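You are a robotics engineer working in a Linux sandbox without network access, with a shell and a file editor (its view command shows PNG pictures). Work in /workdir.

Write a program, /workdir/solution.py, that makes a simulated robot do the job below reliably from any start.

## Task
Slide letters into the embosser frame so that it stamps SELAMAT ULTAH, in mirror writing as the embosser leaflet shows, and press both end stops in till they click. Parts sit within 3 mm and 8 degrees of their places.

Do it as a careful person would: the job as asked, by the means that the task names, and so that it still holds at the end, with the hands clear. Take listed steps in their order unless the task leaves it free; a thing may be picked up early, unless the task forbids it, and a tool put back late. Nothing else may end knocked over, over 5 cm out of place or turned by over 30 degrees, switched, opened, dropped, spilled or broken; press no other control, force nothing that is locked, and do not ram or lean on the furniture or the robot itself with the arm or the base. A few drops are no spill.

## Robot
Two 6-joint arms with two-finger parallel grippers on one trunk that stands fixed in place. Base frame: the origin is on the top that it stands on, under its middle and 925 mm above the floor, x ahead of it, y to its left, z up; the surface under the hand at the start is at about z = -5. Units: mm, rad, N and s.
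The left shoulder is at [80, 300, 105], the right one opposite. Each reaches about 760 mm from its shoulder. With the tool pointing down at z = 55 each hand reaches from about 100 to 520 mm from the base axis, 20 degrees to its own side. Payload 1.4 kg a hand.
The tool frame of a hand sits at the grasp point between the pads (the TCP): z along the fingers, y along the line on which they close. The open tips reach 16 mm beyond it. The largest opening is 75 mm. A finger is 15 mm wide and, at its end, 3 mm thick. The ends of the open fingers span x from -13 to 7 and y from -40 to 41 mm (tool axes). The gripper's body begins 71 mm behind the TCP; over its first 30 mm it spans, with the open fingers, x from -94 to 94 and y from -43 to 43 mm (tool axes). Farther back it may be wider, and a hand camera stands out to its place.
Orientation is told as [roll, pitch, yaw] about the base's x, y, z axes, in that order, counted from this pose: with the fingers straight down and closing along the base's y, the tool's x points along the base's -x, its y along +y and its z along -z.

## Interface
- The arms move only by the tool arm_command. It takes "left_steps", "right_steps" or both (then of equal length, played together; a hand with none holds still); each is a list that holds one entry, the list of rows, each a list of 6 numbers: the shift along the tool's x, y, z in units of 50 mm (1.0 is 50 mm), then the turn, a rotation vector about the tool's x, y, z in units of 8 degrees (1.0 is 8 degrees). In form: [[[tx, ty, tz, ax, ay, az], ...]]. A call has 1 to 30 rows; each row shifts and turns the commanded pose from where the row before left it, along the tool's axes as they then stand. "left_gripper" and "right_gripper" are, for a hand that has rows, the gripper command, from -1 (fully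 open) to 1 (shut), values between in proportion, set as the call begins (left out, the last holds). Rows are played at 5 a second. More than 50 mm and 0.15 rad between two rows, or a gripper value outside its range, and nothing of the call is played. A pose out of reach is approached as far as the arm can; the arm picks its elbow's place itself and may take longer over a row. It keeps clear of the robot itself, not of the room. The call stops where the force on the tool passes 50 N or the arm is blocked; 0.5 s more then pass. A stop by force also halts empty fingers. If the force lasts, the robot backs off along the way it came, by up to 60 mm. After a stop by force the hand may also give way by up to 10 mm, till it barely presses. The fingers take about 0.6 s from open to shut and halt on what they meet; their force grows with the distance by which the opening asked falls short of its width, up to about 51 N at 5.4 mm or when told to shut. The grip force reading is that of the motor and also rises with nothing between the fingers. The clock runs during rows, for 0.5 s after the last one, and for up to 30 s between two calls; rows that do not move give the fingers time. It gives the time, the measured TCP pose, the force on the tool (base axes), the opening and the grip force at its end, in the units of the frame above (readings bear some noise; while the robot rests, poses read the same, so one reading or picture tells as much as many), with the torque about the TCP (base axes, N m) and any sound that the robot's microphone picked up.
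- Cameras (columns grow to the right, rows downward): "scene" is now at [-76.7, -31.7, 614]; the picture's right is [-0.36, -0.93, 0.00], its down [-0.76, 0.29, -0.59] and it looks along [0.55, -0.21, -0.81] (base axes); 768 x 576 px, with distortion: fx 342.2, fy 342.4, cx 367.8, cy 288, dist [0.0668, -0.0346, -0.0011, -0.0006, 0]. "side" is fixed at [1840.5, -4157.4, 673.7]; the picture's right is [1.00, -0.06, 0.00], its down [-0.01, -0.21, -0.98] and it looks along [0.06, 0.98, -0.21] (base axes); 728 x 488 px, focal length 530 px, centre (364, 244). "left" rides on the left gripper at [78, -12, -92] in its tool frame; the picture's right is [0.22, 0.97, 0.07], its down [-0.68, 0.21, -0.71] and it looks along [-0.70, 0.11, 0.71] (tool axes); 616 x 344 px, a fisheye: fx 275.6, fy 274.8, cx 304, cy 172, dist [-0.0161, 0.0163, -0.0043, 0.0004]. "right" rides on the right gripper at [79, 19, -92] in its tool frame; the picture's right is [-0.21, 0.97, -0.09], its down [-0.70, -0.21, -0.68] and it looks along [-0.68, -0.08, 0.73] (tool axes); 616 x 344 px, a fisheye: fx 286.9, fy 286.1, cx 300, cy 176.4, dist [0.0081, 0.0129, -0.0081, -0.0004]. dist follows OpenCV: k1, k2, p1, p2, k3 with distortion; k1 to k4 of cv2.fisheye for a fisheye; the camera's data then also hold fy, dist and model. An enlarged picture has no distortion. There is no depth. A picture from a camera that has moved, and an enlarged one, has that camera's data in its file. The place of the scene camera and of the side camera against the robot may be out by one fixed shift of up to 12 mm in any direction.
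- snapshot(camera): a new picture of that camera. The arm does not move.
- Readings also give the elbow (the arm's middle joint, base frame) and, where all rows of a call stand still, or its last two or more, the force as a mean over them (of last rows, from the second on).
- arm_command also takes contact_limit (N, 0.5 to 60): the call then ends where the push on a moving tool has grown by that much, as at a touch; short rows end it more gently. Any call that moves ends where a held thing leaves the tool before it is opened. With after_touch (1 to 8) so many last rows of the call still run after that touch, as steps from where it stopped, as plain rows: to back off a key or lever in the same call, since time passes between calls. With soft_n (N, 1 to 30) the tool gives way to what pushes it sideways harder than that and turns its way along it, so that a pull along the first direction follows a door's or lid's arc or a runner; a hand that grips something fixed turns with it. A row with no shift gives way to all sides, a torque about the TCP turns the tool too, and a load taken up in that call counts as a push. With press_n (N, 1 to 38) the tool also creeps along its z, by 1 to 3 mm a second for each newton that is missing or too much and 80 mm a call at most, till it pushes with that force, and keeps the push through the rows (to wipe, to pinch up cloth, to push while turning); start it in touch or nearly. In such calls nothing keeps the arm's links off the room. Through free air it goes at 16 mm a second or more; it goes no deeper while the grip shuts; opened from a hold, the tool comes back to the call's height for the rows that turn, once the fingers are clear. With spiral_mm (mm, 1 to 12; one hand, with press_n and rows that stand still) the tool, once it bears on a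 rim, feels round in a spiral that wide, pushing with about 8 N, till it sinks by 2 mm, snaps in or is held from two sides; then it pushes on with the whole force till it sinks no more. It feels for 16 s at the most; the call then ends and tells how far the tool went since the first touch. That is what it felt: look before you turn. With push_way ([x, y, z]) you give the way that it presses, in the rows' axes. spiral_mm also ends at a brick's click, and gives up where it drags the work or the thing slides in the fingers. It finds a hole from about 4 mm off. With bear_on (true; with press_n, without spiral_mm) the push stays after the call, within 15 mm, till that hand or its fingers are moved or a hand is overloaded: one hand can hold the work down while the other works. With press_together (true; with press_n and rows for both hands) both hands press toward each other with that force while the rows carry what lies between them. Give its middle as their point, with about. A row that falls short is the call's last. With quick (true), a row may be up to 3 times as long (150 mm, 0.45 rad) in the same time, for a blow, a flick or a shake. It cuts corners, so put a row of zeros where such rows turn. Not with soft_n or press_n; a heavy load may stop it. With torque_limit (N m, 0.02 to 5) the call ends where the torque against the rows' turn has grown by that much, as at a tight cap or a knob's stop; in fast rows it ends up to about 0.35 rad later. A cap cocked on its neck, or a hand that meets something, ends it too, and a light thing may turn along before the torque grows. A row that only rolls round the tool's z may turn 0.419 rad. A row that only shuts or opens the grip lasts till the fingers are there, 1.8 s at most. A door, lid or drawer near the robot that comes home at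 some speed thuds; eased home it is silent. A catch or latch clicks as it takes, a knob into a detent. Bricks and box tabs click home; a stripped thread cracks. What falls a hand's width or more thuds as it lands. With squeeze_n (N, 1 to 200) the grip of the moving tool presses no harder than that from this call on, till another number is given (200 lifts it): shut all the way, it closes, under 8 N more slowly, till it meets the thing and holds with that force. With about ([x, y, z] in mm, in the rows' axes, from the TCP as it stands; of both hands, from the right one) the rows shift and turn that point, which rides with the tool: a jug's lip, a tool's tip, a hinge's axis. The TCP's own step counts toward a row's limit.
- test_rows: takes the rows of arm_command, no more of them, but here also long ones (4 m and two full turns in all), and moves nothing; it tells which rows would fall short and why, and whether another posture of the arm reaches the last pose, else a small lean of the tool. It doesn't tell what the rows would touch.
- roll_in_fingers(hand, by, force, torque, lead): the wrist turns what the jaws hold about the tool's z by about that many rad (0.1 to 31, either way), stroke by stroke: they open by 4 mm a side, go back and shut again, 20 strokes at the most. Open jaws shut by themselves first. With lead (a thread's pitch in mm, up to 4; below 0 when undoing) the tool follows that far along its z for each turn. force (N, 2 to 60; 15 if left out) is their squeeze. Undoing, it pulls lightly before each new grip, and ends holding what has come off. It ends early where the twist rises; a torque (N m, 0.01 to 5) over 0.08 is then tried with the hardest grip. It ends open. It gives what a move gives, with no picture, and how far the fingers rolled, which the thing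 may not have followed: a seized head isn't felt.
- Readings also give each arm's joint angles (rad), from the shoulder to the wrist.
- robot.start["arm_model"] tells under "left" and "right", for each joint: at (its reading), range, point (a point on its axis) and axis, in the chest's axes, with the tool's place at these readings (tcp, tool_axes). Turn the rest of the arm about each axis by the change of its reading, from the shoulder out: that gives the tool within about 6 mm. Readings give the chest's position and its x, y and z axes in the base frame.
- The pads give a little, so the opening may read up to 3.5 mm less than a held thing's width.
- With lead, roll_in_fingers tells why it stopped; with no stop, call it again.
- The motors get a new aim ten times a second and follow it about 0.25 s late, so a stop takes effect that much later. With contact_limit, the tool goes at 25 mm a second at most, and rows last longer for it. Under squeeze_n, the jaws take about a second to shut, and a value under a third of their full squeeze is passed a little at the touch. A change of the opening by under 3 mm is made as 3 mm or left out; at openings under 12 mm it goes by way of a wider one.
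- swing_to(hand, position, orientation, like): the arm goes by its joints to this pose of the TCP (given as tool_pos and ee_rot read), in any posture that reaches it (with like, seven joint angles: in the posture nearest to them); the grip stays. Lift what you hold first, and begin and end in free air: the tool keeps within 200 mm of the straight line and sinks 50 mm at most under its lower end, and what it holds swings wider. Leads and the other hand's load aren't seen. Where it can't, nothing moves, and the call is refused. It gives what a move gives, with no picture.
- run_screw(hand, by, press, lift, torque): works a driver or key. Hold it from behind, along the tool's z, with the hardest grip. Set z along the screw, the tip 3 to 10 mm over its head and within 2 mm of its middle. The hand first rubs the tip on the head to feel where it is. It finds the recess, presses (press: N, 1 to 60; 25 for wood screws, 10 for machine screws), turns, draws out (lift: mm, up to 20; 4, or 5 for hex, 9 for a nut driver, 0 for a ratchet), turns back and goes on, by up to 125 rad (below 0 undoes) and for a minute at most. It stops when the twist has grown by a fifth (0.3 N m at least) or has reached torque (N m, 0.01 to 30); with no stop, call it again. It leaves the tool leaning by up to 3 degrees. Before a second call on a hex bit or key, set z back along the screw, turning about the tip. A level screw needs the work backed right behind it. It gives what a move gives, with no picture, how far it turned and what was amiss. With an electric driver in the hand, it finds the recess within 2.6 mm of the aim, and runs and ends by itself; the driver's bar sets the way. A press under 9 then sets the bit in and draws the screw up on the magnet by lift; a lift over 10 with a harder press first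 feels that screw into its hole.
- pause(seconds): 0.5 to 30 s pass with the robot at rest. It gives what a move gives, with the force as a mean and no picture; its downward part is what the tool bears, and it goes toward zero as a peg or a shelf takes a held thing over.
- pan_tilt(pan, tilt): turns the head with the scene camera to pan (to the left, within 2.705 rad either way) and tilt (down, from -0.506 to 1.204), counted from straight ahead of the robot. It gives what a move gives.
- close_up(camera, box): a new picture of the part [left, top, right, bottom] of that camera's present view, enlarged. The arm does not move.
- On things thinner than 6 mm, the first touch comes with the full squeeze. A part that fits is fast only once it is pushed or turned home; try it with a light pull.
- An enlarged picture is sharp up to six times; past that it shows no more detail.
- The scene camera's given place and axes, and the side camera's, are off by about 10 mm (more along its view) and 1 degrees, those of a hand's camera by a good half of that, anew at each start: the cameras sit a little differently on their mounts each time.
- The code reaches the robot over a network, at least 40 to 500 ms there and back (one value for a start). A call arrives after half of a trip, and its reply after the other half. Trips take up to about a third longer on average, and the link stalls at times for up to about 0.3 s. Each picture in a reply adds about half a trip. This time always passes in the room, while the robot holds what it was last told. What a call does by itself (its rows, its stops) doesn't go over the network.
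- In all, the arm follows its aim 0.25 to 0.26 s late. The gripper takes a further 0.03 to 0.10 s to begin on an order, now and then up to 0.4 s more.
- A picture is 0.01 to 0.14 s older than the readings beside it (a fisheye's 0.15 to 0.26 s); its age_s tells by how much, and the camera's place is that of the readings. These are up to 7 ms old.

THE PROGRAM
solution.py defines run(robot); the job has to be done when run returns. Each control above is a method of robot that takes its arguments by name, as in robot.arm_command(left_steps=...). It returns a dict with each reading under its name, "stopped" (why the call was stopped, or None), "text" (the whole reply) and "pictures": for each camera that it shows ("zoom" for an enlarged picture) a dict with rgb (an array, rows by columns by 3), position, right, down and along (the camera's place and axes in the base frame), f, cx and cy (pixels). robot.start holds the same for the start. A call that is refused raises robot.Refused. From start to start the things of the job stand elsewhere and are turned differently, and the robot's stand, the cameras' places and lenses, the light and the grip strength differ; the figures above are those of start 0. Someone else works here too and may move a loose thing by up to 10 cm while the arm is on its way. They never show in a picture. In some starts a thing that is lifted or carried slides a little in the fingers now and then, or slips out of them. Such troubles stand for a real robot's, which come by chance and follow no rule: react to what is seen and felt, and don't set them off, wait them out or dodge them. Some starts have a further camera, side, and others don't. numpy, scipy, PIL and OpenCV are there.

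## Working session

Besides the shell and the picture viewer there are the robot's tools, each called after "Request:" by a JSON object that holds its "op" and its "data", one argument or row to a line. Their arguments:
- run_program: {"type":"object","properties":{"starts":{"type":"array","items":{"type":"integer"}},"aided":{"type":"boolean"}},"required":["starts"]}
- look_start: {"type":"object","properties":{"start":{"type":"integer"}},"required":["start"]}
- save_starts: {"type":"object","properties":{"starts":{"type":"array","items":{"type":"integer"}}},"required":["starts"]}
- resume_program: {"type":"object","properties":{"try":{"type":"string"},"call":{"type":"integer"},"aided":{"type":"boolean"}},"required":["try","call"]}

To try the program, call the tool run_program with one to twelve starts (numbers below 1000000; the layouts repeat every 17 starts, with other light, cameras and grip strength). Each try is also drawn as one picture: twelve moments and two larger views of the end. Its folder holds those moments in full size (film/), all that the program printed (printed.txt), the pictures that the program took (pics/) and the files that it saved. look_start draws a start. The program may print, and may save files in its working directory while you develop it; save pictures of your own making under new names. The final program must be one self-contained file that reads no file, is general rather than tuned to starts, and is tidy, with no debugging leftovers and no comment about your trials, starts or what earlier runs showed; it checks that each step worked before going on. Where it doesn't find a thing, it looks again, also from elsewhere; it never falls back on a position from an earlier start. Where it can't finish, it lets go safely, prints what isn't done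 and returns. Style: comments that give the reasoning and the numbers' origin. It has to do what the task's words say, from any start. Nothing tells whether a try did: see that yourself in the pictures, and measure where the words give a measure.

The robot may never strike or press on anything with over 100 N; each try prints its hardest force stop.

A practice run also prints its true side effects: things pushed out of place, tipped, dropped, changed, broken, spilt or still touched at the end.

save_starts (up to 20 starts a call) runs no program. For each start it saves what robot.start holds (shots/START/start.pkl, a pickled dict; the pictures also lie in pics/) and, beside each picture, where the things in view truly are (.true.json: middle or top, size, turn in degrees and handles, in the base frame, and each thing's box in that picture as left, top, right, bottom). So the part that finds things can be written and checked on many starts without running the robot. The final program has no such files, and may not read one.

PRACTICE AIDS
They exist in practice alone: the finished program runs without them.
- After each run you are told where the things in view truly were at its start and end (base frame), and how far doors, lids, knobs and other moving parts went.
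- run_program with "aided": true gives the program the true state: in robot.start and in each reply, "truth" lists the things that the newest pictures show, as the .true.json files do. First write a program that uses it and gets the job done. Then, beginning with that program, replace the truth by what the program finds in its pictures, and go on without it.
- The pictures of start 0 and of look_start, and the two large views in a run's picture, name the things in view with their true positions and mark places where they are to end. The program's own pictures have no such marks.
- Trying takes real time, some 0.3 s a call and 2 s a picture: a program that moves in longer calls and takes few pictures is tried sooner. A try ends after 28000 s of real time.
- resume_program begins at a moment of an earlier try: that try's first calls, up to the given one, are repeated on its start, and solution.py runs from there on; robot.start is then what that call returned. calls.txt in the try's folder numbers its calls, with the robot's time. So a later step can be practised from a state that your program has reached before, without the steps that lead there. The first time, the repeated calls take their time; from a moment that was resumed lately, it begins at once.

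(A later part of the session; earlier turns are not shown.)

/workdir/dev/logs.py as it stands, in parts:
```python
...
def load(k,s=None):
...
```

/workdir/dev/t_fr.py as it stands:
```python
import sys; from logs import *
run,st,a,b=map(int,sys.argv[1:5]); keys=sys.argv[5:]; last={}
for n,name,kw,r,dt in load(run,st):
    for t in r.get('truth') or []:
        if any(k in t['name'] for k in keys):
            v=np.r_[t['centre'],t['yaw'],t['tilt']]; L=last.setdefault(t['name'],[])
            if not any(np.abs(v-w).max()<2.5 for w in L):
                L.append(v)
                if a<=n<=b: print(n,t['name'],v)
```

Request:
{"op": "run_program", "data": {
  "starts": [19,20,36,37,38,44,39,46,50],
  "aided": true
}}

```text
start 19: the program ran to its end; ended at 1285 s after 785 calls; force stops 0; side effects: none; picture: runs/021_start19/film.png
truly, at the start (base frame, mm): letter s tile middle [417.0, -207.0, 17.0], turned -72.0 degrees; letter e tile middle [484.0, 210.0, 17.0], turned -23.0 degrees; letter l tile middle [232.0, -290.0, 17.0], turned 42.0 degrees; letter a tile middle [353.0, -338.0, 17.0], turned 73.0 degrees; letter m tile middle [453.0, 98.0, 17.0], turned 90.0 degrees; letter a tile middle [576.0, 133.0, 6.0], turned -90.0 degrees; letter t tile middle [479.0, -268.0, 17.0], turned 22.0 degrees; letter u tile middle [521.0, 181.0, 17.0], turned -173.0 degrees; letter a tile middle [489.0, -23.0, 17.0], turned 159.0 degrees; letter l tile middle [269.0, 64.0, 17.0], turned 88.0 degrees; letter t tile middle [185.0, -122.0, 6.0], turned 132.0 degrees; letter h tile middle [432.0, -82.0, 17.0], turned -92.0 degrees; end stop middle [482.0, -137.0, 16.0], turned 104.0 degrees; end stop middle [269.0, -56.0, 16.0], turned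 2.0 degrees; letter f tile middle [361.0, -218.0, 17.0], turned -94.0 degrees; letter k tile middle [386.0, 180.0, 17.0], turned -94.0 degrees
truly, at the end (base frame, mm): letter s tile middle [371.0, -88.0, 29.0], turned 86.0 degrees; letter e tile middle [372.0, -69.0, 29.0], turned -94.0 degrees; letter l tile middle [330.0, -47.0, 29.0], turned -94.0 degrees; letter a tile middle [374.0, -31.0, 29.0], turned -94.0 degrees; letter m tile middle [375.0, -12.0, 29.0], turned -94.0 degrees; letter a tile middle [332.0, -10.0, 29.0], turned -94.0 degrees; letter t tile middle [378.0, 26.0, 29.0], turned -94.0 degrees; letter u tile middle [329.0, -66.0, 29.0], turned -94.0 degrees; letter a tile middle [377.0, 7.0, 29.0], turned -94.0 degrees; letter l tile middle [373.0, -50.0, 29.0], turned -94.0 degrees; letter t tile middle [331.0, -28.0, 29.0], turned -94.0 degrees; letter h tile middle [333.0, 9.0, 29.0], turned -94.0 degrees; end stop middle [335.0, 31.0, 27.0], turned 87.0 degrees; end stop middle [379.0, 47.0, 27.0], turned -93.0 degrees; letter f tile middle [361.0, -218.0, 17.0], turned -94.0 degrees; letter k tile middle [386.0, 180.0, 17.0], turned -94.0 degrees
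All letters are set and both end stops have clicked.

start 20: the program ran to its end; ended at 1463 s after 900 calls; force stops 0; side effects: none; picture: runs/021_start20/film.png
truly, at the start (base frame, mm): letter s tile middle [504.0, -256.0, 14.0], turned -51.0 degrees; letter e tile middle [206.0, -92.0, 14.0], turned 37.0 degrees; letter l tile middle [504.0, -69.0, 14.0], turned -36.0 degrees; letter a tile middle [418.0, -206.0, 14.0], turned -61.0 degrees; letter m tile middle [524.0, -166.0, 14.0], turned -124.0 degrees; letter a tile middle [418.0, -8.0, 14.0], turned -4.0 degrees; letter t tile middle [508.0, 13.0, 14.0], turned 66.0 degrees; letter u tile middle [441.0, -386.0, 14.0], turned -119.0 degrees; letter a tile middle [212.0, -211.0, 14.0], turned -25.0 degrees; letter l tile middle [169.0, 48.0, 0.0], turned -153.0 degrees; letter t tile middle [240.0, -316.0, 14.0], turned -60.0 degrees; letter h tile middle [477.0, 69.0, 14.0], turned -80.0 degrees; end stop middle [397.0, 53.0, 12.0], turned -33.0 degrees; end stop middle [318.0, 205.0, 12.0], turned 114.0 degrees; letter f tile middle [356.0, -326.0, 14.0], turned -89.0 degrees; rice vinegar bottle middle [360.0, 432.0, 111.0], turned 76.0 degrees
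truly, at the end (base frame, mm): letter s tile middle [357.0, -187.0, 27.0], turned 91.0 degrees; letter e tile middle [357.0, -167.0, 27.0], turned -89.0 degrees; letter l tile middle [356.0, -147.0, 27.0], turned -89.0 degrees; letter a tile middle [356.0, -127.0, 27.0], turned -89.0 degrees; letter m tile middle [356.0, -106.0, 27.0], turned -89.0 degrees; letter a tile middle [356.0, -86.0, 27.0], turned -89.0 degrees; letter t tile middle [310.0, -127.0, 27.0], turned -89.0 degrees; letter u tile middle [310.0, -168.0, 27.0], turned -89.0 degrees; letter a tile middle [309.0, -107.0, 27.0], turned -89.0 degrees; letter l tile middle [310.0, -148.0, 27.0], turned -89.0 degrees; letter t tile middle [356.0, -65.0, 27.0], turned -90.0 degrees; letter h tile middle [309.0, -87.0, 27.0], turned -89.0 degrees; end stop middle [355.0, -43.0, 25.0], turned -90.0 degrees; end stop middle [309.0, -64.0, 25.0], turned 91.0 degrees; letter f tile middle [356.0, -326.0, 14.0], turned -89.0 degrees; rice vinegar bottle middle [360.0, 432.0, 111.0], turned 76.0 degrees
Trying again: the right arm stopped: stopped in row 17 (right hand): the held thing left the tool; the commanded pose is now the measured one.
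Trying again: the fingers hold 25.2 mm, not the tile's 19.2.
Trying again: the fingers hold 25.2 mm, not the tile's 19.2.
Trying again: the fingers hold 24.8 mm, not the tile's 19.2.
Trying again: the stop doesn't go into the pocket.
Trying again: the stop doesn't go into the pocket.
All letters are set and both end stops have clicked.

start 36: the program ran to its end; ended at 1410 s after 1038 calls; force stops 0; side effects: none; picture: runs/021_start36/film.png
truly, at the start (base frame, mm): letter s tile middle [417.0, -207.0, 17.0], turned -72.0 degrees; letter e tile middle [484.0, 210.0, 17.0], turned -23.0 degrees; letter l tile middle [232.0, -290.0, 17.0], turned 42.0 degrees; letter a tile middle [353.0, -338.0, 17.0], turned 73.0 degrees; letter m tile middle [453.0, 98.0, 17.0], turned 90.0 degrees; letter a tile middle [577.0, 134.0, 6.0], turned -106.0 degrees; letter t tile middle [479.0, -268.0, 17.0], turned 22.0 degrees; letter u tile middle [521.0, 181.0, 17.0], turned -173.0 degrees; letter a tile middle [489.0, -23.0, 17.0], turned 159.0 degrees; letter l tile middle [269.0, 64.0, 17.0], turned 88.0 degrees; letter t tile middle [206.0, -109.0, 11.0], turned 94.0 degrees; letter h tile middle [432.0, -82.0, 17.0], turned -92.0 degrees; end stop middle [482.0, -137.0, 16.0], turned 104.0 degrees; end stop middle [269.0, -56.0, 16.0], turned 2.0 degrees; letter f tile middle [361.0, -218.0, 17.0], turned -94.0 degrees; letter k tile middle [386.0, 180.0, 17.0], turned -94.0 degrees
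truly, at the end (base frame, mm): letter s tile middle [371.0, -89.0, 29.0], turned 86.0 degrees; letter e tile middle [372.0, -70.0, 29.0], turned -94.0 degrees; letter l tile middle [330.0, -48.0, 29.0], turned -94.0 degrees; letter a tile middle [374.0, -32.0, 29.0], turned -94.0 degrees; letter m tile middle [375.0, -13.0, 29.0], turned -94.0 degrees; letter a tile middle [301.0, 152.0, 17.0], turned -180.0 degrees; letter t tile middle [378.0, 25.0, 29.0], turned -94.0 degrees; letter u tile middle [329.0, -67.0, 29.0], turned -94.0 degrees; letter a tile middle [377.0, 6.0, 29.0], turned -94.0 degrees; letter l tile middle [373.0, -51.0, 29.0], turned -94.0 degrees; letter t tile middle [205.0, -109.0, 10.0], turned 92.0 degrees; letter h tile middle [431.0, -82.0, 17.0], turned -92.0 degrees; end stop middle [482.0, -137.0, 16.0], turned 104.0 degrees; end stop middle [379.0, 47.0, 27.0], turned -93.0 degrees; letter f tile middle [360.0, -217.0, 17.0], turned -94.0 degrees; letter k tile middle [386.0, 180.0, 17.0], turned -94.0 degrees
Trying again: the fingers have missed the fallen part.
Giving up: no T is to be found where it can be grasped.
Not done: T of ULTAH, A of ULTAH, H of ULTAH, stop of ULTAH

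start 37: the program ran to its end; ended at 1057 s after 706 calls; force stops 0; side effects: none; picture: runs/021_start37/film.png
truly, at the start (base frame, mm): letter s tile middle [504.0, -256.0, 14.0], turned -51.0 degrees; letter e tile middle [206.0, -92.0, 14.0], turned 37.0 degrees; letter l tile middle [504.0, -69.0, 14.0], turned -36.0 degrees; letter a tile middle [418.0, -206.0, 14.0], turned -61.0 degrees; letter m tile middle [524.0, -166.0, 14.0], turned -124.0 degrees; letter a tile middle [418.0, -8.0, 14.0], turned -4.0 degrees; letter t tile middle [508.0, 13.0, 14.0], turned 66.0 degrees; letter u tile middle [441.0, -386.0, 14.0], turned -119.0 degrees; letter a tile middle [212.0, -211.0, 14.0], turned -25.0 degrees; letter l tile middle [154.0, 51.0, 0.0], turned -143.0 degrees; letter t tile middle [240.0, -316.0, 14.0], turned -60.0 degrees; letter h tile middle [477.0, 69.0, 14.0], turned -80.0 degrees; end stop middle [397.0, 53.0, 12.0], turned -33.0 degrees; end stop middle [318.0, 205.0, 12.0], turned 114.0 degrees; letter f tile middle [356.0, -326.0, 14.0], turned -89.0 degrees; rice vinegar bottle middle [360.0, 432.0, 111.0], turned 76.0 degrees
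truly, at the end (base frame, mm): letter s tile middle [357.0, -188.0, 27.0], turned 91.0 degrees; letter e tile middle [357.0, -168.0, 27.0], turned -89.0 degrees; letter l tile middle [357.0, -148.0, 27.0], turned -89.0 degrees; letter a tile middle [356.0, -127.0, 27.0], turned -89.0 degrees; letter m tile middle [356.0, -107.0, 27.0], turned -89.0 degrees; letter a tile middle [356.0, -87.0, 27.0], turned -89.0 degrees; letter t tile middle [310.0, -128.0, 27.0], turned -89.0 degrees; letter u tile middle [311.0, -168.0, 27.0], turned -89.0 degrees; letter a tile middle [310.0, -108.0, 27.0], turned -89.0 degrees; letter l tile middle [310.0, -148.0, 27.0], turned -89.0 degrees; letter t tile middle [355.0, -67.0, 27.0], turned -89.0 degrees; letter h tile middle [309.0, -88.0, 27.0], turned -89.0 degrees; end stop middle [355.0, -43.0, 25.0], turned -89.0 degrees; end stop middle [309.0, -64.0, 25.0], turned 92.0 degrees; letter f tile middle [356.0, -326.0, 14.0], turned -89.0 degrees; rice vinegar bottle middle [360.0, 432.0, 111.0], turned 76.0 degrees
Trying again: the fingers hold 25.0 mm, not the tile's 19.2.
Trying again: the fingers hold 25.2 mm, not the tile's 19.2.
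All letters are set and both end stops have clicked.

start 38: the program ran to its end; ended at 837 s after 576 calls; force stops 0; side effects: none; picture: runs/021_start38/film.png
truly, at the start (base frame, mm): letter s tile middle [231.0, -182.0, 20.0], turned -156.0 degrees; letter e tile middle [350.0, 458.0, 20.0], turned 25.0 degrees; letter l tile middle [484.0, 103.0, 20.0], turned 60.0 degrees; letter a tile middle [446.0, 147.0, 20.0], turned 152.0 degrees; letter m tile middle [139.0, -24.0, 8.0], turned 179.0 degrees; letter a tile middle [469.0, 276.0, 20.0], turned 104.0 degrees; letter t tile middle [429.0, -79.0, 20.0], turned 15.0 degrees; letter u tile middle [352.0, 262.0, 20.0], turned -17.0 degrees; letter a tile middle [373.0, -21.0, 20.0], turned 112.0 degrees; letter l tile middle [440.0, -185.0, 20.0], turned -119.0 degrees; letter t tile middle [422.0, -12.0, 20.0], turned 166.0 degrees; letter h tile middle [176.0, 56.0, 20.0], turned 87.0 degrees; end stop middle [394.0, 67.0, 18.0], turned -48.0 degrees; end stop middle [232.0, 119.0, 18.0], turned 140.0 degrees; letter k tile middle [353.0, 319.0, 20.0], turned -97.0 degrees; embosser board middle [338.0, 107.0, 8.0], turned -97.0 degrees
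truly, at the end (base frame, mm): letter s tile middle [320.0, 35.0, 31.0], turned 83.0 degrees; letter e tile middle [323.0, 56.0, 31.0], turned -97.0 degrees; letter l tile middle [325.0, 76.0, 31.0], turned -97.0 degrees; letter a tile middle [333.0, 136.0, 31.0], turned -97.0 degrees; letter m tile middle [330.0, 116.0, 31.0], turned -97.0 degrees; letter a tile middle [328.0, 96.0, 31.0], turned -97.0 degrees; letter t tile middle [282.0, 101.0, 31.0], turned -96.0 degrees; letter u tile middle [277.0, 61.0, 31.0], turned -97.0 degrees; letter a tile middle [284.0, 121.0, 31.0], turned -96.0 degrees; letter l tile middle [280.0, 81.0, 31.0], turned -97.0 degrees; letter t tile middle [335.0, 156.0, 31.0], turned -97.0 degrees; letter h tile middle [287.0, 141.0, 31.0], turned 84.0 degrees; end stop middle [338.0, 178.0, 30.0], turned -98.0 degrees; end stop middle [289.0, 164.0, 30.0], turned 83.0 degrees; letter k tile middle [353.0, 319.0, 20.0], turned -97.0 degrees; embosser frame middle [307.0, 112.0, 19.0], turned -97.0 degrees
All letters are set and both end stops have clicked.

start 44: the program ran to its end; ended at 1051 s after 659 calls; force stops 0; side effects: none; picture: runs/021_start44/film.png
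truly, at the start (base frame, mm): letter s tile middle [496.0, -183.0, 15.0], turned -24.0 degrees; letter e tile middle [445.0, 14.0, 15.0], turned 14.0 degrees; letter l tile middle [380.0, -215.0, 15.0], turned -110.0 degrees; letter a tile middle [526.0, 89.0, 15.0], turned -15.0 degrees; letter m tile middle [530.0, -96.0, 15.0], turned -23.0 degrees; letter a tile middle [481.0, 33.0, 15.0], turned -4.0 degrees; letter t tile middle [254.0, 162.0, 15.0], turned -48.0 degrees; letter u tile middle [365.0, 223.0, 15.0], turned -12.0 degrees; letter a tile middle [485.0, -38.0, 15.0], turned 71.0 degrees; letter l tile middle [253.0, -110.0, 15.0], turned 12.0 degrees; letter t tile middle [302.0, -320.0, 15.0], turned -149.0 degrees; letter h tile middle [263.0, -175.0, 15.0], turned -16.0 degrees; end stop middle [497.0, -274.0, 13.0], turned -136.0 degrees; end stop middle [599.0, -162.0, 0.0], turned -171.0 degrees; letter f tile middle [400.0, -297.0, 15.0], turned -84.0 degrees; letter k tile middle [360.0, 111.0, 15.0], turned -84.0 degrees
truly, at the end (base frame, mm): letter s tile middle [389.0, -163.0, 28.0], turned 96.0 degrees; letter e tile middle [387.0, -144.0, 28.0], turned -84.0 degrees; letter l tile middle [385.0, -124.0, 28.0], turned -84.0 degrees; letter a tile middle [380.0, -66.0, 28.0], turned -84.0 degrees; letter m tile middle [382.0, -85.0, 28.0], turned -84.0 degrees; letter a tile middle [383.0, -105.0, 28.0], turned -84.0 degrees; letter t tile middle [339.0, -110.0, 28.0], turned -84.0 degrees; letter u tile middle [343.0, -149.0, 28.0], turned -84.0 degrees; letter a tile middle [337.0, -90.0, 28.0], turned -84.0 degrees; letter l tile middle [341.0, -129.0, 28.0], turned -84.0 degrees; letter t tile middle [378.0, -46.0, 28.0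], turned -84.0 degrees; letter h tile middle [335.0, -71.0, 28.0], turned 96.0 degrees; end stop middle [376.0, -25.0, 27.0], turned -84.0 degrees; end stop middle [333.0, -49.0, 27.0], turned -85.0 degrees; letter f tile middle [400.0, -297.0, 15.0], turned -84.0 degrees; letter k tile middle [360.0, 111.0, 15.0], turned -84.0 degrees
Trying again: the end stop doesn't click this way up.
All letters are set and both end stops have clicked.

start 39: the program ran to its end; ended at 978 s after 565 calls; force stops 0; side effects: none; picture: runs/021_start39/film.png
truly, at the start (base frame, mm): letter s tile middle [211.0, -319.0, 16.0], turned -44.0 degrees; letter e tile middle [432.0, -329.0, 16.0], turned 71.0 degrees; letter l tile middle [414.0, 145.0, 16.0], turned -42.0 degrees; letter a tile middle [489.0, -52.0, 16.0], turned 4.0 degrees; letter m tile middle [305.0, -342.0, 16.0], turned -116.0 degrees; letter a tile middle [449.0, -41.0, 16.0], turned -11.0 degrees; letter t tile middle [422.0, -225.0, 16.0], turned -53.0 degrees; letter u tile middle [496.0, -101.0, 16.0], turned -164.0 degrees; letter a tile middle [516.0, 90.0, 16.0], turned 174.0 degrees; letter l tile middle [247.0, -223.0, 16.0], turned -133.0 degrees; letter t tile middle [514.0, 13.0, 16.0], turned 11.0 degrees; letter h tile middle [487.0, -200.0, 16.0], turned -171.0 degrees; end stop middle [263.0, -110.0, 14.0], turned -77.0 degrees; end stop middle [314.0, -231.0, 14.0], turned -173.0 degrees; letter f tile middle [338.0, -300.0, 16.0], turned -97.0 degrees; letter k tile middle [384.0, 93.0, 16.0], turned -97.0 degrees
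truly, at the end (base frame, mm): letter s tile middle [355.0, -172.0, 28.0], turned 83.0 degrees; letter e tile middle [357.0, -153.0, 28.0], turned -97.0 degrees; letter l tile middle [316.0, -129.0, 28.0], turned -97.0 degrees; letter a tile middle [366.0, -78.0, 28.0], turned -97.0 degrees; letter m tile middle [364.0, -97.0, 28.0], turned -97.0 degrees; letter a tile middle [361.0, -116.0, 28.0], turned -97.0 degrees; letter t tile middle [368.0, -59.0, 28.0], turned -97.0 degrees; letter u tile middle [314.0, -148.0, 28.0], turned -97.0 degrees; letter a tile middle [321.0, -92.0, 28.0], turned -97.0 degrees; letter l tile middle [359.0, -134.0, 28.0], turned -97.0 degrees; letter t tile middle [319.0, -111.0, 28.0], turned -97.0 degrees; letter h tile middle [322.0, -73.0, 28.0], turned -97.0 degrees; end stop middle [325.0, -52.0, 26.0], turned -97.0 degrees; end stop middle [370.0, -38.0, 26.0], turned -98.0 degrees; letter f tile middle [338.0, -300.0, 16.0], turned -97.0 degrees; embosser frame middle [341.0, -100.0, 15.0], turned -97.0 degrees
All letters are set and both end stops have clicked.

start 46: the program ran to its end; ended at 830 s after 674 calls; force stops 0; side effects: none; picture: runs/021_start46/film.png
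truly, at the start (base frame, mm): letter s tile middle [432.0, 65.0, 10.0], turned 54.0 degrees; letter e tile middle [360.0, 36.0, 10.0], turned -70.0 degrees; letter l tile middle [341.0, -436.0, 10.0], turned -42.0 degrees; letter a tile middle [211.0, -164.0, 10.0], turned 69.0 degrees; letter m tile middle [324.0, -288.0, 10.0], turned 159.0 degrees; letter a tile middle [195.0, -127.0, 10.0], turned 150.0 degrees; letter t tile middle [338.0, -18.0, 10.0], turned -179.0 degrees; letter u tile middle [401.0, 22.0, 10.0], turned -161.0 degrees; letter a tile middle [435.0, -311.0, 10.0], turned 72.0 degrees; letter l tile middle [431.0, 114.0, 10.0], turned 40.0 degrees; letter t tile middle [256.0, 168.0, 10.0], turned -67.0 degrees; letter h tile middle [181.0, -305.0, 10.0], turned 144.0 degrees; end stop middle [421.0, -154.0, 9.0], turned 69.0 degrees; end stop middle [436.0, -54.0, 9.0], turned -110.0 degrees; letter f tile middle [290.0, -305.0, 10.0], turned -92.0 degrees; embosser leaflet middle [573.0, -171.0, 108.0], turned -91.0 degrees
truly, at the end (base frame, mm): letter s tile middle [296.0, -188.0, 20.0], turned -92.0 degrees; letter e tile middle [296.0, -171.0, 20.0], turned -92.0 degrees; letter l tile middle [258.0, -153.0, 20.0], turned -92.0 degrees; letter a tile middle [259.0, -119.0, 20.0], turned -92.0 degrees; letter m tile middle [298.0, -120.0, 20.0], turned -92.0 degrees; letter a tile middle [299.0, -103.0, 20.0], turned -92.0 degrees; letter t tile middle [259.0, -136.0, 20.0], turned -92.0 degrees; letter u tile middle [258.0, -170.0, 20.0], turned -92.0 degrees; letter a tile middle [298.0, -137.0, 20.0], turned -92.0 degrees; letter l tile middle [297.0, -154.0, 20.0], turned -92.0 degrees; letter t tile middle [299.0, -86.0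, 20.0], turned -92.0 degrees; letter h tile middle [260.0, -102.0, 20.0], turned 88.0 degrees; end stop middle [300.0, -67.0, 19.0], turned 88.0 degrees; end stop middle [261.0, -82.0, 19.0], turned -92.0 degrees; letter f tile middle [290.0, -305.0, 10.0], turned -92.0 degrees; embosser frame middle [279.0, -125.0, 9.0], turned -92.0 degrees
All letters are set and both end stops have clicked.

start 50: the program ran to its end; ended at 956 s after 629 calls; force stops 0; side effects: none; picture: runs/021_start50/film.png
truly, at the start (base frame, mm): letter s tile middle [246.0, 26.0, 18.0], turned 6.0 degrees; letter e tile middle [319.0, 222.0, 18.0], turned -136.0 degrees; letter l tile middle [489.0, -182.0, 18.0], turned 168.0 degrees; letter a tile middle [275.0, -155.0, 18.0], turned -1.0 degrees; letter m tile middle [339.0, -206.0, 18.0], turned -9.0 degrees; letter a tile middle [436.0, -16.0, 18.0], turned -157.0 degrees; letter t tile middle [498.0, -12.0, 18.0], turned -152.0 degrees; letter u tile middle [480.0, 103.0, 18.0], turned -128.0 degrees; letter a tile middle [509.0, -127.0, 18.0], turned 53.0 degrees; letter l tile middle [434.0, -63.0, 18.0], turned 111.0 degrees; letter t tile middle [227.0, 70.0, 18.0], turned 79.0 degrees; letter h tile middle [455.0, -167.0, 18.0], turned -157.0 degrees; end stop middle [271.0, 223.0, 17.0], turned 95.0 degrees; end stop middle [434.0, -356.0, 17.0], turned 47.0 degrees; letter f tile middle [382.0, -278.0, 18.0], turned -85.0 degrees; letter k tile middle [345.0, 123.0, 18.0], turned -85.0 degrees
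truly, at the end (base frame, mm): letter s tile middle [372.0, -148.0, 29.0], turned 95.0 degrees; letter e tile middle [370.0, -129.0, 29.0], turned -85.0 degrees; letter l tile middle [368.0, -110.0, 29.0], turned -85.0 degrees; letter a tile middle [363.0, -53.0, 29.0], turned -85.0 degrees; letter m tile middle [365.0, -72.0, 29.0], turned -85.0 degrees; letter a tile middle [366.0, -91.0, 29.0], turned -85.0 degrees; letter t tile middle [361.0, -33.0, 29.0], turned -85.0 degrees; letter u tile middle [326.0, -133.0, 29.0], turned -85.0 degrees; letter a tile middle [321.0, -76.0, 29.0], turned -85.0 degrees; letter l tile middle [325.0, -114.0, 29.0], turned -85.0 degrees; letter t tile middle [323.0, -95.0, 29.0], turned -85.0 degrees; letter h tile middle [319.0, -56.0, 29.0], turned -85.0 degrees; end stop middle [317.0, -35.0, 27.0], turned 95.0 degrees; end stop middle [359.0, -12.0, 27.0], turned 95.0 degrees; letter f tile middle [382.0, -278.0, 18.0], turned -85.0 degrees; letter k tile middle [345.0, 123.0, 18.0], turned -85.0 degrees
Trying again: the U can't be brought into a grip for the frame.
All letters are set and both end stops have clicked.
```

```bash
cd /workdir/dev; sort -k2 -n /tmp/mem.txt | head -2; sort -k3 -n /tmp/mem.txt | tail -1; grep -E "identify \[ *(19|20|21)[0-9]\.[0-9 ] +-(9|1[01])" /workdir/runs/021_start36/dev.txt | cut -c1-120 | head -30; grep -E "TROUBLE|fallen|search" /workdir/runs/021_start36/dev.txt | cut -c1-120
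```

```text
[54] identify [ 215.8 -103.2   13.3] -
[59] identify [ 216.5 -104.7   13.3] -
[489] identify [ 215.5 -105.9   13.3] -
[494] identify [ 214.5 -109.9   13.3] -
[513] identify [ 217.2 -103.6   13.3] -
[515] identify [215.2  -9.6  13.3] -
[585] identify [ 215.7 -107.4   13.3] -
[608] identify [209.9 -96.4  13.3] -
[648] identify [ 214.8 -110.1   13.3] -
[675] identify [ 217.  -106.6   13.3] -
[680] identify [ 215.4 -110.    13.3] -
[697] identify [ 216.2 -104.1   13.3] -
[701] identify [209.1 -97.2  13.3] -
[718] identify [ 217.3 -111.    13.3] -
[751] identify [ 215.1 -107.1   13.3] -
[756] identify [ 213.  -109.4   13.3] -
[773] identify [ 217.1 -105.2   13.3] -
[801] identify [ 216.1 -110.2   13.3] -
[820] identify [212.7 -94.1  13.3] -
[841] identify [ 214.5 -108.5   13.3] -
[867] identify [ 217.4 -107.3   13.3] -
[872] identify [ 215.1 -108.7   13.3] -
[888] identify [ 216.  -105.1   13.3] -
[893] identify [208.1 -95.   13.3] -
[895] identify [ 218.1 -119.    13.3] -
[912] identify [ 217.1 -105.5   13.3] -
[913] identify [215.1  -9.5  13.3] -
[941] identify [ 219.3 -101.3   13.3] -
[945] identify [ 214.  -109.7   13.3] -
[962] identify [ 215.4 -104.9   13.3] -
[34] search None 0
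[474] search ['T'] 1
[528] fallen None
[562] search ['T'] 2
[622] fallen [81.7 70.3 39.2]
[625] pick fallen part right [ 424.2 -108.    58. ] tilt 21 cost -1.8 to [276.7   3.1   4.5]
[628] TROUBLE the fingers have missed the fallen part
[629] search ['T', 'A', 'H', 'stop'] 3
[680] fallen None
[680] search ['T'] 4
[732] fallen None
[732] search ['T'] 5
[786] fallen None
[786] search None 6
[820] search ['T'] 7
[872] fallen None
[872] search ['T'] 8
[926] fallen None
[926] search ['T'] 9
[973] fallen None
[973] search ['T'] 10
[1037] fallen [83.6 70.3 42.9]sort: cannot read: /tmp/mem.txt: No such file or directory
sort: cannot read: /tmp/mem.txt: No such file or directory
```

```bash
cd /workdir/dev; python show.py 21 36 4 360 54 59 608 648 701 756 820 895; python t_fr.py 21 36 0 1100 "t tile" | head
```

```text
0 letter t tile [ 479. -268.   17.   22.    0.]
0 letter t tile [ 206. -109.   11.   94.   32.]
318 letter t tile [ 482. -268.   45.   22.    0.]
319 letter t tile [272.   3.  38.   0.   0.]
321 letter t tile [271.   0.  17.   0.   0.]
335 letter t tile [270.   0.  41.   0.   0.]
336 letter t tile [383.  56.  58. -94.  12.]
338 letter t tile [381.  54.  41. -94.  13.]
340 letter t tile [381.  45.  35. -94.  13.]
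341 letter t tile [379.  49.  29. -94.   1.]
```

View /workdir/view/a.png

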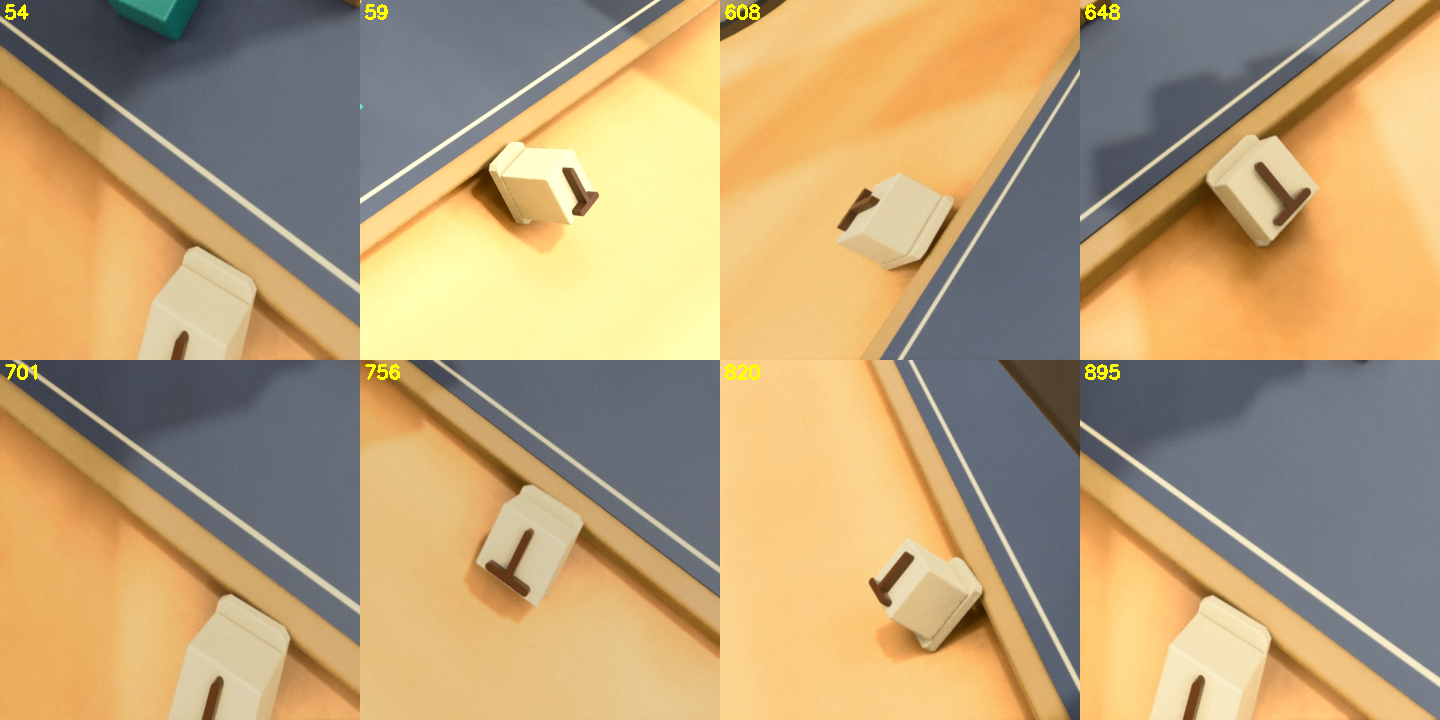

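Request:
{"op": "save_starts", "data": {
  "starts": [53,70,87,104,121,138,155,172,54,71,88,105,122,61,78,95,112,55,72,89]
}}

```text
shots/53: start.pkl, pics/000_scene.true.json, pics/000_right.true.json, pics/000_left.true.json, pics/000_side.true.json
shots/70: start.pkl, pics/000_scene.true.json, pics/000_right.true.json, pics/000_left.true.json, pics/000_side.true.json
shots/87: start.pkl, pics/000_scene.true.json, pics/000_right.true.json, pics/000_left.true.json, pics/000_side.true.json
shots/104: start.pkl, pics/000_scene.true.json, pics/000_right.true.json, pics/000_left.true.json, pics/000_side.true.json
shots/121: start.pkl, pics/000_scene.true.json, pics/000_right.true.json, pics/000_left.true.json, pics/000_side.true.json
shots/138: start.pkl, pics/000_scene.true.json, pics/000_right.true.json, pics/000_left.true.json, pics/000_side.true.json
shots/155: start.pkl, pics/000_scene.true.json, pics/000_right.true.json, pics/000_left.true.json, pics/000_side.true.json
shots/172: start.pkl, pics/000_scene.true.json, pics/000_right.true.json, pics/000_left.true.json, pics/000_side.true.json
shots/54: start.pkl, pics/000_scene.true.json, pics/000_right.true.json, pics/000_left.true.json, pics/000_side.true.json
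shots/71: start.pkl, pics/000_scene.true.json, pics/000_right.true.json, pics/000_left.true.json, pics/000_side.true.json
shots/88: start.pkl, pics/000_scene.true.json, pics/000_right.true.json, pics/000_left.true.json, pics/000_side.true.json
shots/105: start.pkl, pics/000_scene.true.json, pics/000_right.true.json, pics/000_left.true.json, pics/000_side.true.json
shots/122: start.pkl, pics/000_scene.true.json, pics/000_right.true.json, pics/000_left.true.json, pics/000_side.true.json
shots/61: start.pkl, pics/000_scene.true.json, pics/000_right.true.json, pics/000_left.true.json, pics/000_side.true.json
shots/78: start.pkl, pics/000_scene.true.json, pics/000_right.true.json, pics/000_left.true.json, pics/000_side.true.json
shots/95: start.pkl, pics/000_scene.true.json, pics/000_right.true.json, pics/000_left.true.json, pics/000_side.true.json
shots/112: start.pkl, pics/000_scene.true.json, pics/000_right.true.json, pics/000_left.true.json, pics/000_side.true.json
shots/55: start.pkl, pics/000_scene.true.json, pics/000_right.true.json, pics/000_left.true.json, pics/000_side.true.json
shots/72: start.pkl, pics/000_scene.true.json, pics/000_right.true.json, pics/000_left.true.json, pics/000_side.true.json
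shots/89: start.pkl, pics/000_scene.true.json, pics/000_right.true.json, pics/000_left.true.json, pics/000_side.true.json
```

```bash
cd /workdir/dev; cat > t_edge.py <<'E'
import glob,json,numpy as np,collections
out=collections.defaultdict(list)
for d in glob.glob('/workdir/shots/*'):
    st=int(d.split('/')[-1]); T={}
    for f in glob.glob(d+'/**/*.true.json',recursive=True):
        j=json.load(open(f)); j=j if isinstance(j,list) else j.get('things',j)
        for t in j: T[t['name'],tuple(t['centre'])]=t
    P=[t for t in T.values() if 'tile' in t['name'] or t['name']=='end stop']
    z=np.median([t['centre'][2] for t in P])
    for t in P:
        if t['tilt']>2 or abs(t['centre'][2]-z)>3: out[st%17].append((t['name'][:8],st,*map(int,t['centre']),int(t['yaw']),int(t['tilt'])))
    if len(P)<16: out[st%17].append(('only',st,len(P)))
for k in sorted(out):
    if any(o[0]!='only' for o in out[k]):
        print(k)
        for o in sorted(out[k]): print('  ',*o)
E
python t_edge.py
```

```text
2
   letter a 2 576 133 6 -79 103
   letter a 36 577 134 6 -106 103
   letter a 53 572 134 6 -82 103
   letter a 70 583 131 6 -108 103
   letter a 87 578 130 6 -101 103
   letter a 104 579 137 6 -85 103
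   letter a 121 581 136 6 -105 103
   letter a 138 573 136 6 -85 103
   letter a 155 581 130 6 -90 103
   letter a 172 581 133 6 -80 103
   letter t 2 187 -120 6 134 103
   letter t 36 206 -109 11 94 32
   letter t 53 185 -117 6 132 103
   letter t 70 199 -123 6 96 0
   letter t 87 202 -110 6 69 0
   letter t 104 185 -114 6 97 103
   letter t 121 181 -125 6 132 103
   letter t 138 180 -120 6 141 103
   letter t 155 203 -116 6 85 0
   letter t 172 193 -116 6 113 103
3
   letter l 3 167 48 0 -136 90
   letter l 37 154 51 0 -143 90
   letter l 54 167 41 0 -170 90
   letter l 71 176 43 0 179 90
   letter l 88 161 54 0 -143 90
   letter l 105 167 49 0 -154 90
   letter l 122 169 41 0 -132 90
   only 3 15
   only 37 15
   only 54 15
   only 71 15
   only 88 15
   only 105 15
   only 122 15
4
   letter m 4 138 -24 8 178 0
   letter m 38 139 -24 8 179 0
   letter m 55 138 -24 8 178 0
   letter m 72 138 -22 8 178 0
   letter m 89 138 -23 8 179 0
   only 4 15
   only 38 15
   only 55 15
   only 72 15
   only 89 15
10
   end stop 10 583 -173 2 69 90
   end stop 44 599 -162 0 -171 180
   end stop 61 580 -173 2 -25 90
   end stop 78 583 -168 2 4 90
   end stop 95 581 -180 0 27 0
   end stop 112 597 -163 0 -173 180
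```

```bash
cd /workdir/dev; for s in 20 37; do grep -B4 -E "TROUBLE the (fingers|right)" /workdir/runs/021_start$s/dev.txt | grep -v "\] -$" | cut -c1-130; echo; done
```

```text
[328] heard: snap [-1.5, -1.4, 26.0]
[332] identify [ 434.3 -386.9    7.6] U [ 434.5 -384.7    9.2] -119 1.0
[332] pick U right [ 434.  -386.    27.1] tilt 4 cost 0.1 to frame
[335]   gap 18.2
[336] TROUBLE the right arm stopped: stopped in row 17 (right hand): the held thing left the tool; the commanded pose is now the m
--
[398]   gap 25.9
[407] identify [303.8  44.6  16.7] tile [300.2  49.3  14.9] -55 -0.0
[411] identify [300.2  49.3  14.9] tile [303.9  45.3  12.2] 65 0.0
[411] pick tile left [295.9  51.3  24.9] tilt 35 cost 0.8 to [255.4  46.9   4.4]
[415] TROUBLE the fingers hold 25.2 mm, not the tile's 19.2
--
[496]   part U right 103.9 [-0.5 -0.2 -1.2 -0.5  0.6 -0.7] [0.85, 0.82, 0.54]
[506]   part U right -0.1 [-0.9  0.4 -0.2 -0.4  0.8  0.2] [0.89, 0.82, 0.59]
[509] identify [164.6  50.1   2.3] tile [162.7  49.    3.7] -25 -0.0
[509] pick tile right [161.4  49.5  18.1] tilt -14 cost 14.2 to [310.8  38.4  11. ]
[513] TROUBLE the fingers hold 25.2 mm, not the tile's 19.2
--
[574] fallen None
[574] known AFHKTsst
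[577] identify [303.6  43.9  14.2] tile [308.5  40.7  12.3] -25 -0.0
[577] pick tile left [300.7  47.2  25.1] tilt 35 cost 0.8 to [255.4  46.9   4.4]
[581] TROUBLE the fingers hold 24.8 mm, not the tile's 19.2

[447] fallen None
[447] known AFHKTst
[451] identify [149.5  51.7   5.1] tile [147.8  51.9   1.1] 179 0.0
[451] pick tile left [148.7  52.1  13.9] tilt -21 cost 14.3 to [310.2  51.9  11.6]
[454] TROUBLE the fingers hold 25.0 mm, not the tile's 19.2
--
[525] fallen None
[525] known AFHKTst
[528] pick tile right [300.   43.8  27.9] tilt 35 cost 0.9 to [301.   45.6   4.9]
[534] TROUBLE the fingers hold 25.2 mm, not the tile's 19.2
```

```bash
cd /workdir/dev; ./fl 21 37 451 570 125 | grep -v -E "^\[[0-9]+\] identify .*\] [A-Z] "; python t_fr.py 21 37 450 560 "l tile"; python t_fr.py 21 20 336 480 "u tile"; grep -n -A3 "^def width_in" src/p6_plan.py
```

```text
[451] identify [149.5  51.7   5.1] tile [147.8  51.9   1.1] 179 0.0
[451] pick tile left [148.7  52.1  13.9] tilt -21 cost 14.3 to [310.2  51.9  11.6]
[454] TROUBLE the fingers hold 25.0 mm, not the tile's 19.2
[464] identify [304.4  44.9  11.7] tile [303.4  46.6  12.8] 55 -0.0
[465] search ['L', 'T', 'A', 'H', 'stop'] 2
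[525] fallen None
[525] known AFHKTst
[528] pick tile right [300.   43.8  27.9] tilt 35 cost 0.9 to [301.   45.6   4.9]
[534] TROUBLE the fingers hold 25.2 mm, not the tile's 19.2
[548] search ['L', 'T', 'A', 'H', 'stop'] 3
[548] known AFHKLTs
[551] pick L right [297.8  45.1  30.5] tilt 4 cost 0.1 to frame
[556]   gap 18.2
[558]   held slip [ 0.   0.4 -0.2] frame [-1.1 -0.3  2.9] rel [-4.8  4.2 28.  10.4 -7.2  0.2] F [-0.8, -1.7, 0.1] [0.59, 0.74
[560]   held slip [ 0.1  0.4 -0.3] frame [-1.2 -0.1  2.8] rel [-4.8  3.2 14.8  8.2 -7.3  1.3] F [0.0, 0.6, 1.2] [0.6, 0.75]
[563]   dip [-1.6 -0.3 -0.7  0.1  0.3 -0.2] depth 7.1 tips 1.8 F [-1.4, 0.0, 4.6] 0.87
[569]   part L right 84.7 [-1.1  0.  -0.4  0.7  0.4 -0.2] [0.81, 0.77, 0.7]
452 letter l tile [ 154.   51.    0. -169.   90.]
453 letter l tile [153.  52.   0.  21.  90.]
454 letter l tile [152.  52.  23.  44.  90.]
455 letter l tile [152.  53.  46.  53.  90.]
456 letter l tile [308.  48.  37.   6.  90.]
458 letter l tile [310.  47.  13.  10.  90.]
460 letter l tile [ 310.   47.   13. -150.   90.]
533 letter l tile [311.  46.  13. 154.  90.]
534 letter l tile [ 311.   47.   40. -172.   90.]
535 letter l tile [ 311.   47.   66. -170.   90.]
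536 letter l tile [308.  43.  37. 160.  21.]
538 letter l tile [307.  42.  17. 160.  20.]
540 letter l tile [305.  44.  14. 159.   0.]
556 letter l tile [304.  42.  38. 159.   0.]
557 letter l tile [310. -60.  56. -89.  12.]
559 letter l tile [310. -59.  42. -89.  12.]
336 letter u tile [ 311. -104.   30.   -2.   99.]
395 letter u tile [ 310. -106.   30.    1.   90.]
397 letter u tile [ 310. -104.   58. -134.   89.]
399 letter u tile [305.  44.  40.  69.  89.]
401 letter u tile [306.  45.  18.  67.  89.]
403 letter u tile [307.  47.  13. -25.  90.]
414 letter u tile [ 307.   47.   13. -144.   90.]
415 letter u tile [308.  46.  39. -38.  90.]
416 letter u tile [309.  45.  65. -44.  90.]
417 letter u tile [ 262.   43.   42. -120.   20.]
419 letter u tile [ 263.   45.   17. -120.   20.]
421 letter u tile [ 263.   46.   14. -129.    0.]
43:def width_in(part, grip):
44-    return np.abs(grip[:3, Y]) @ part.size
45-
46-
```

```bash
cd /workdir/dev
grep -n "TROUBLE the stop" /workdir/runs/021_start20/dev.txt; awk '/pick stop/{n++} n>=2' /workdir/runs/021_start20/dev.txt | grep -E "pick stop|dip|heard|TROUBLE|part (H|stop)" | tail -26 | cut -c1-130; echo; grep -E "part H" /workdir/runs/021_start20/dev.txt | cut -c1-120; echo; grep -B26 "TROUBLE the U" /workdir/runs/021_start50/dev.txt | cut -c1-110
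```

```text
261:[785] TROUBLE the stop doesn't go into the pocket
282:[843] TROUBLE the stop doesn't go into the pocket
[739] pick stop left [226.1 228.2  29.9] tilt 8 cost 0.1 to frame
[754]   dip [-6.3 -4.2  7.5 -0.5  0.7 -0.1] depth 6.9 tips 10.7 F [0.1, -0.2, 7.8] 0.91
[760]   dip [-5.9 -4.1  7.5 -0.5  0.9  0.1] depth 6.9 tips 10.7 F [1.1, -2.3, 10.7] 0.91
[766]   dip [-6.1 -4.4  7.4 -0.4  0.6 -0.2] depth 6.9 tips 10.6 F [-0.9, 1.0, 6.0] 0.9
[772]   dip [-6.1 -5.   7.3 -0.3  0.7 -0. ] depth 6.9 tips 10.6 F [-2.3, 2.6, 5.6] 0.9
[778]   dip [-6.5 -3.9  7.4 -0.6  0.9  0. ] depth 6.9 tips 10.6 F [-0.8, 0.6, 6.9] 0.9
[784]   dip [-4.1 -3.1  7.4 -0.3  1.   0. ] depth 6.9 tips 10.7 F [-1.3, 0.7, 7.0] 0.89
[785] TROUBLE the stop doesn't go into the pocket
[801] pick stop left [223.9 228.8  32.1] tilt 7 cost 3.2 to frame
[812]   dip [-6.1 -2.8  7.5 -0.7  1.   0.3] depth 6.9 tips 12.5 F [1.1, -2.2, 9.3] 0.89
[818]   dip [-3.7 -1.9  7.5 -0.2  0.6 -0.1] depth 6.9 tips 12.6 F [-0.8, 1.6, 6.6] 0.88
[824]   dip [-5.6 -2.6  7.6 -0.4  0.8  0. ] depth 6.9 tips 12.6 F [-0.1, 0.3, 6.3] 0.88
[830]   dip [-4.3 -2.1  7.6 -0.3  0.7 -0. ] depth 6.9 tips 12.6 F [-0.5, -0.9, 7.3] 0.87
[836]   dip [-4.9 -2.5  7.4 -0.3  0.9 -0.1] depth 6.9 tips 12.5 F [0.8, -1.2, 9.1] 0.88
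[842]   dip [-5.5 -3.4  7.4 -0.5  1.   0.1] depth 6.9 tips 12.4 F [0.2, -0.1, 8.0] 0.88
[843] TROUBLE the stop doesn't go into the pocket
[857] pick stop left [222.8 227.3  27.2] tilt 0 cost 0.0 to [303.8  44.6   0.9]
[874] pick stop right [301.9  49.8  30.9] tilt 4 cost 0.1 to frame
[888]   dip [0.2 0.5 1.1 0.1 0.1 0. ] depth 6.9 tips 4.9 F [-1.4, 0.8, 7.5] 0.97
[895]   part stop right 1.0 [-0.1  0.3  1.4  0.5 -0.3  0.4] [0.93, 0.89, 0.85]
[898] heard: snap [0.0, -0.4, 13.6]

[730]   part H left 24.4 [-1.1  0.1 -0.3  0.4 -0.1 -0.1] [0.92, 0.83, 0.54]
[736]   part H left 0.1 [-0.4 -0.1 -0.   0.3 -0.2 -0.1] [0.94, 0.83, 0.54]

[337]   held slip [ 0.1 -2.2 -2.5] frame [-0.1 -0.1  1.4] rel [ -3.4   3.4  23.7   9.3 -10.    0.5] F [-2.4, -
[339]   held slip [-0.6 -2.7  0.3] frame [ 0.1 -0.6  1.7] rel [-4.3  4.9 12.9 10.4 -3.8  0.8] F [2.9, 3.1, 0.2
[341] heard: snap [-1.8, -2.1, 4.6]
[342]   dip [-0.2 -0.  -0.  -0.2  0.   0. ] depth 5.6 tips 6.7 F [-1.8, -2.1, 4.6] 0.93
[346] presser right tilt 0 yaw 150 leeway 0.26
[349]   part stop right 0.0 [-0.2  0.1  0.4 -0.9  1.5 -0.1] [0.9, 0.87, 0.78]
[357] identify [476.2 102.7  12. ] U [472.5 101.2  11.9] -128 1.0
[361] identify [472.5 101.2  11.9] U [474.8 104.7  14.9] -128 1.0
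[364] identify [474.8 104.7  14.9] U [471.9 100.7  11.9] -128 1.0
[367] identify [471.9 100.7  11.9] U [474.  104.9  14.6] -129 1.0
[370] identify [474.  104.9  14.6] U [472.1 100.7  11.9] -128 1.0
[373] identify [472.1 100.7  11.9] U [476.1 104.2  14.7] -129 1.0
[376] identify [476.1 104.2  14.7] U [472.2 101.   11.8] -128 1.0
[379] identify [472.2 101.   11.8] U [475.7 104.4  15.1] -129 1.0
[382] identify [475.7 104.4  15.1] U [472.1 100.6  11.7] -128 1.0
[385] identify [472.1 100.6  11.7] U [474.6 104.8  14.5] -129 1.0
[388] identify [474.6 104.8  14.5] U [472.2 100.9  11.6] -128 1.0
[391] identify [472.2 100.9  11.6] U [476.9 104.8  15.1] -129 1.0
[394] identify [476.9 104.8  15.1] U [472.6 102.1  11.7] -128 1.0
[397] identify [472.6 102.1  11.7] U [476.8 103.8  14.5] -129 1.0
[400] identify [476.8 103.8  14.5] U [471.9 100.7  11.4] -128 1.0
[403] identify [471.9 100.7  11.4] U [475.5 104.4  14.9] -129 1.0
[406] identify [475.5 104.4  14.9] U [472.2 101.2  11.8] -128 1.0
[409] identify [472.2 101.2  11.8] U [477.  104.8  15.1] -129 1.0
[412] identify [477.  104.8  15.1] U [472.4 101.7  11.6] -127 1.0
[415] identify [472.4 101.7  11.6] U [475.8 104.9  15.1] -129 1.0
[415] TROUBLE the U can't be brought into a grip for the frame
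```

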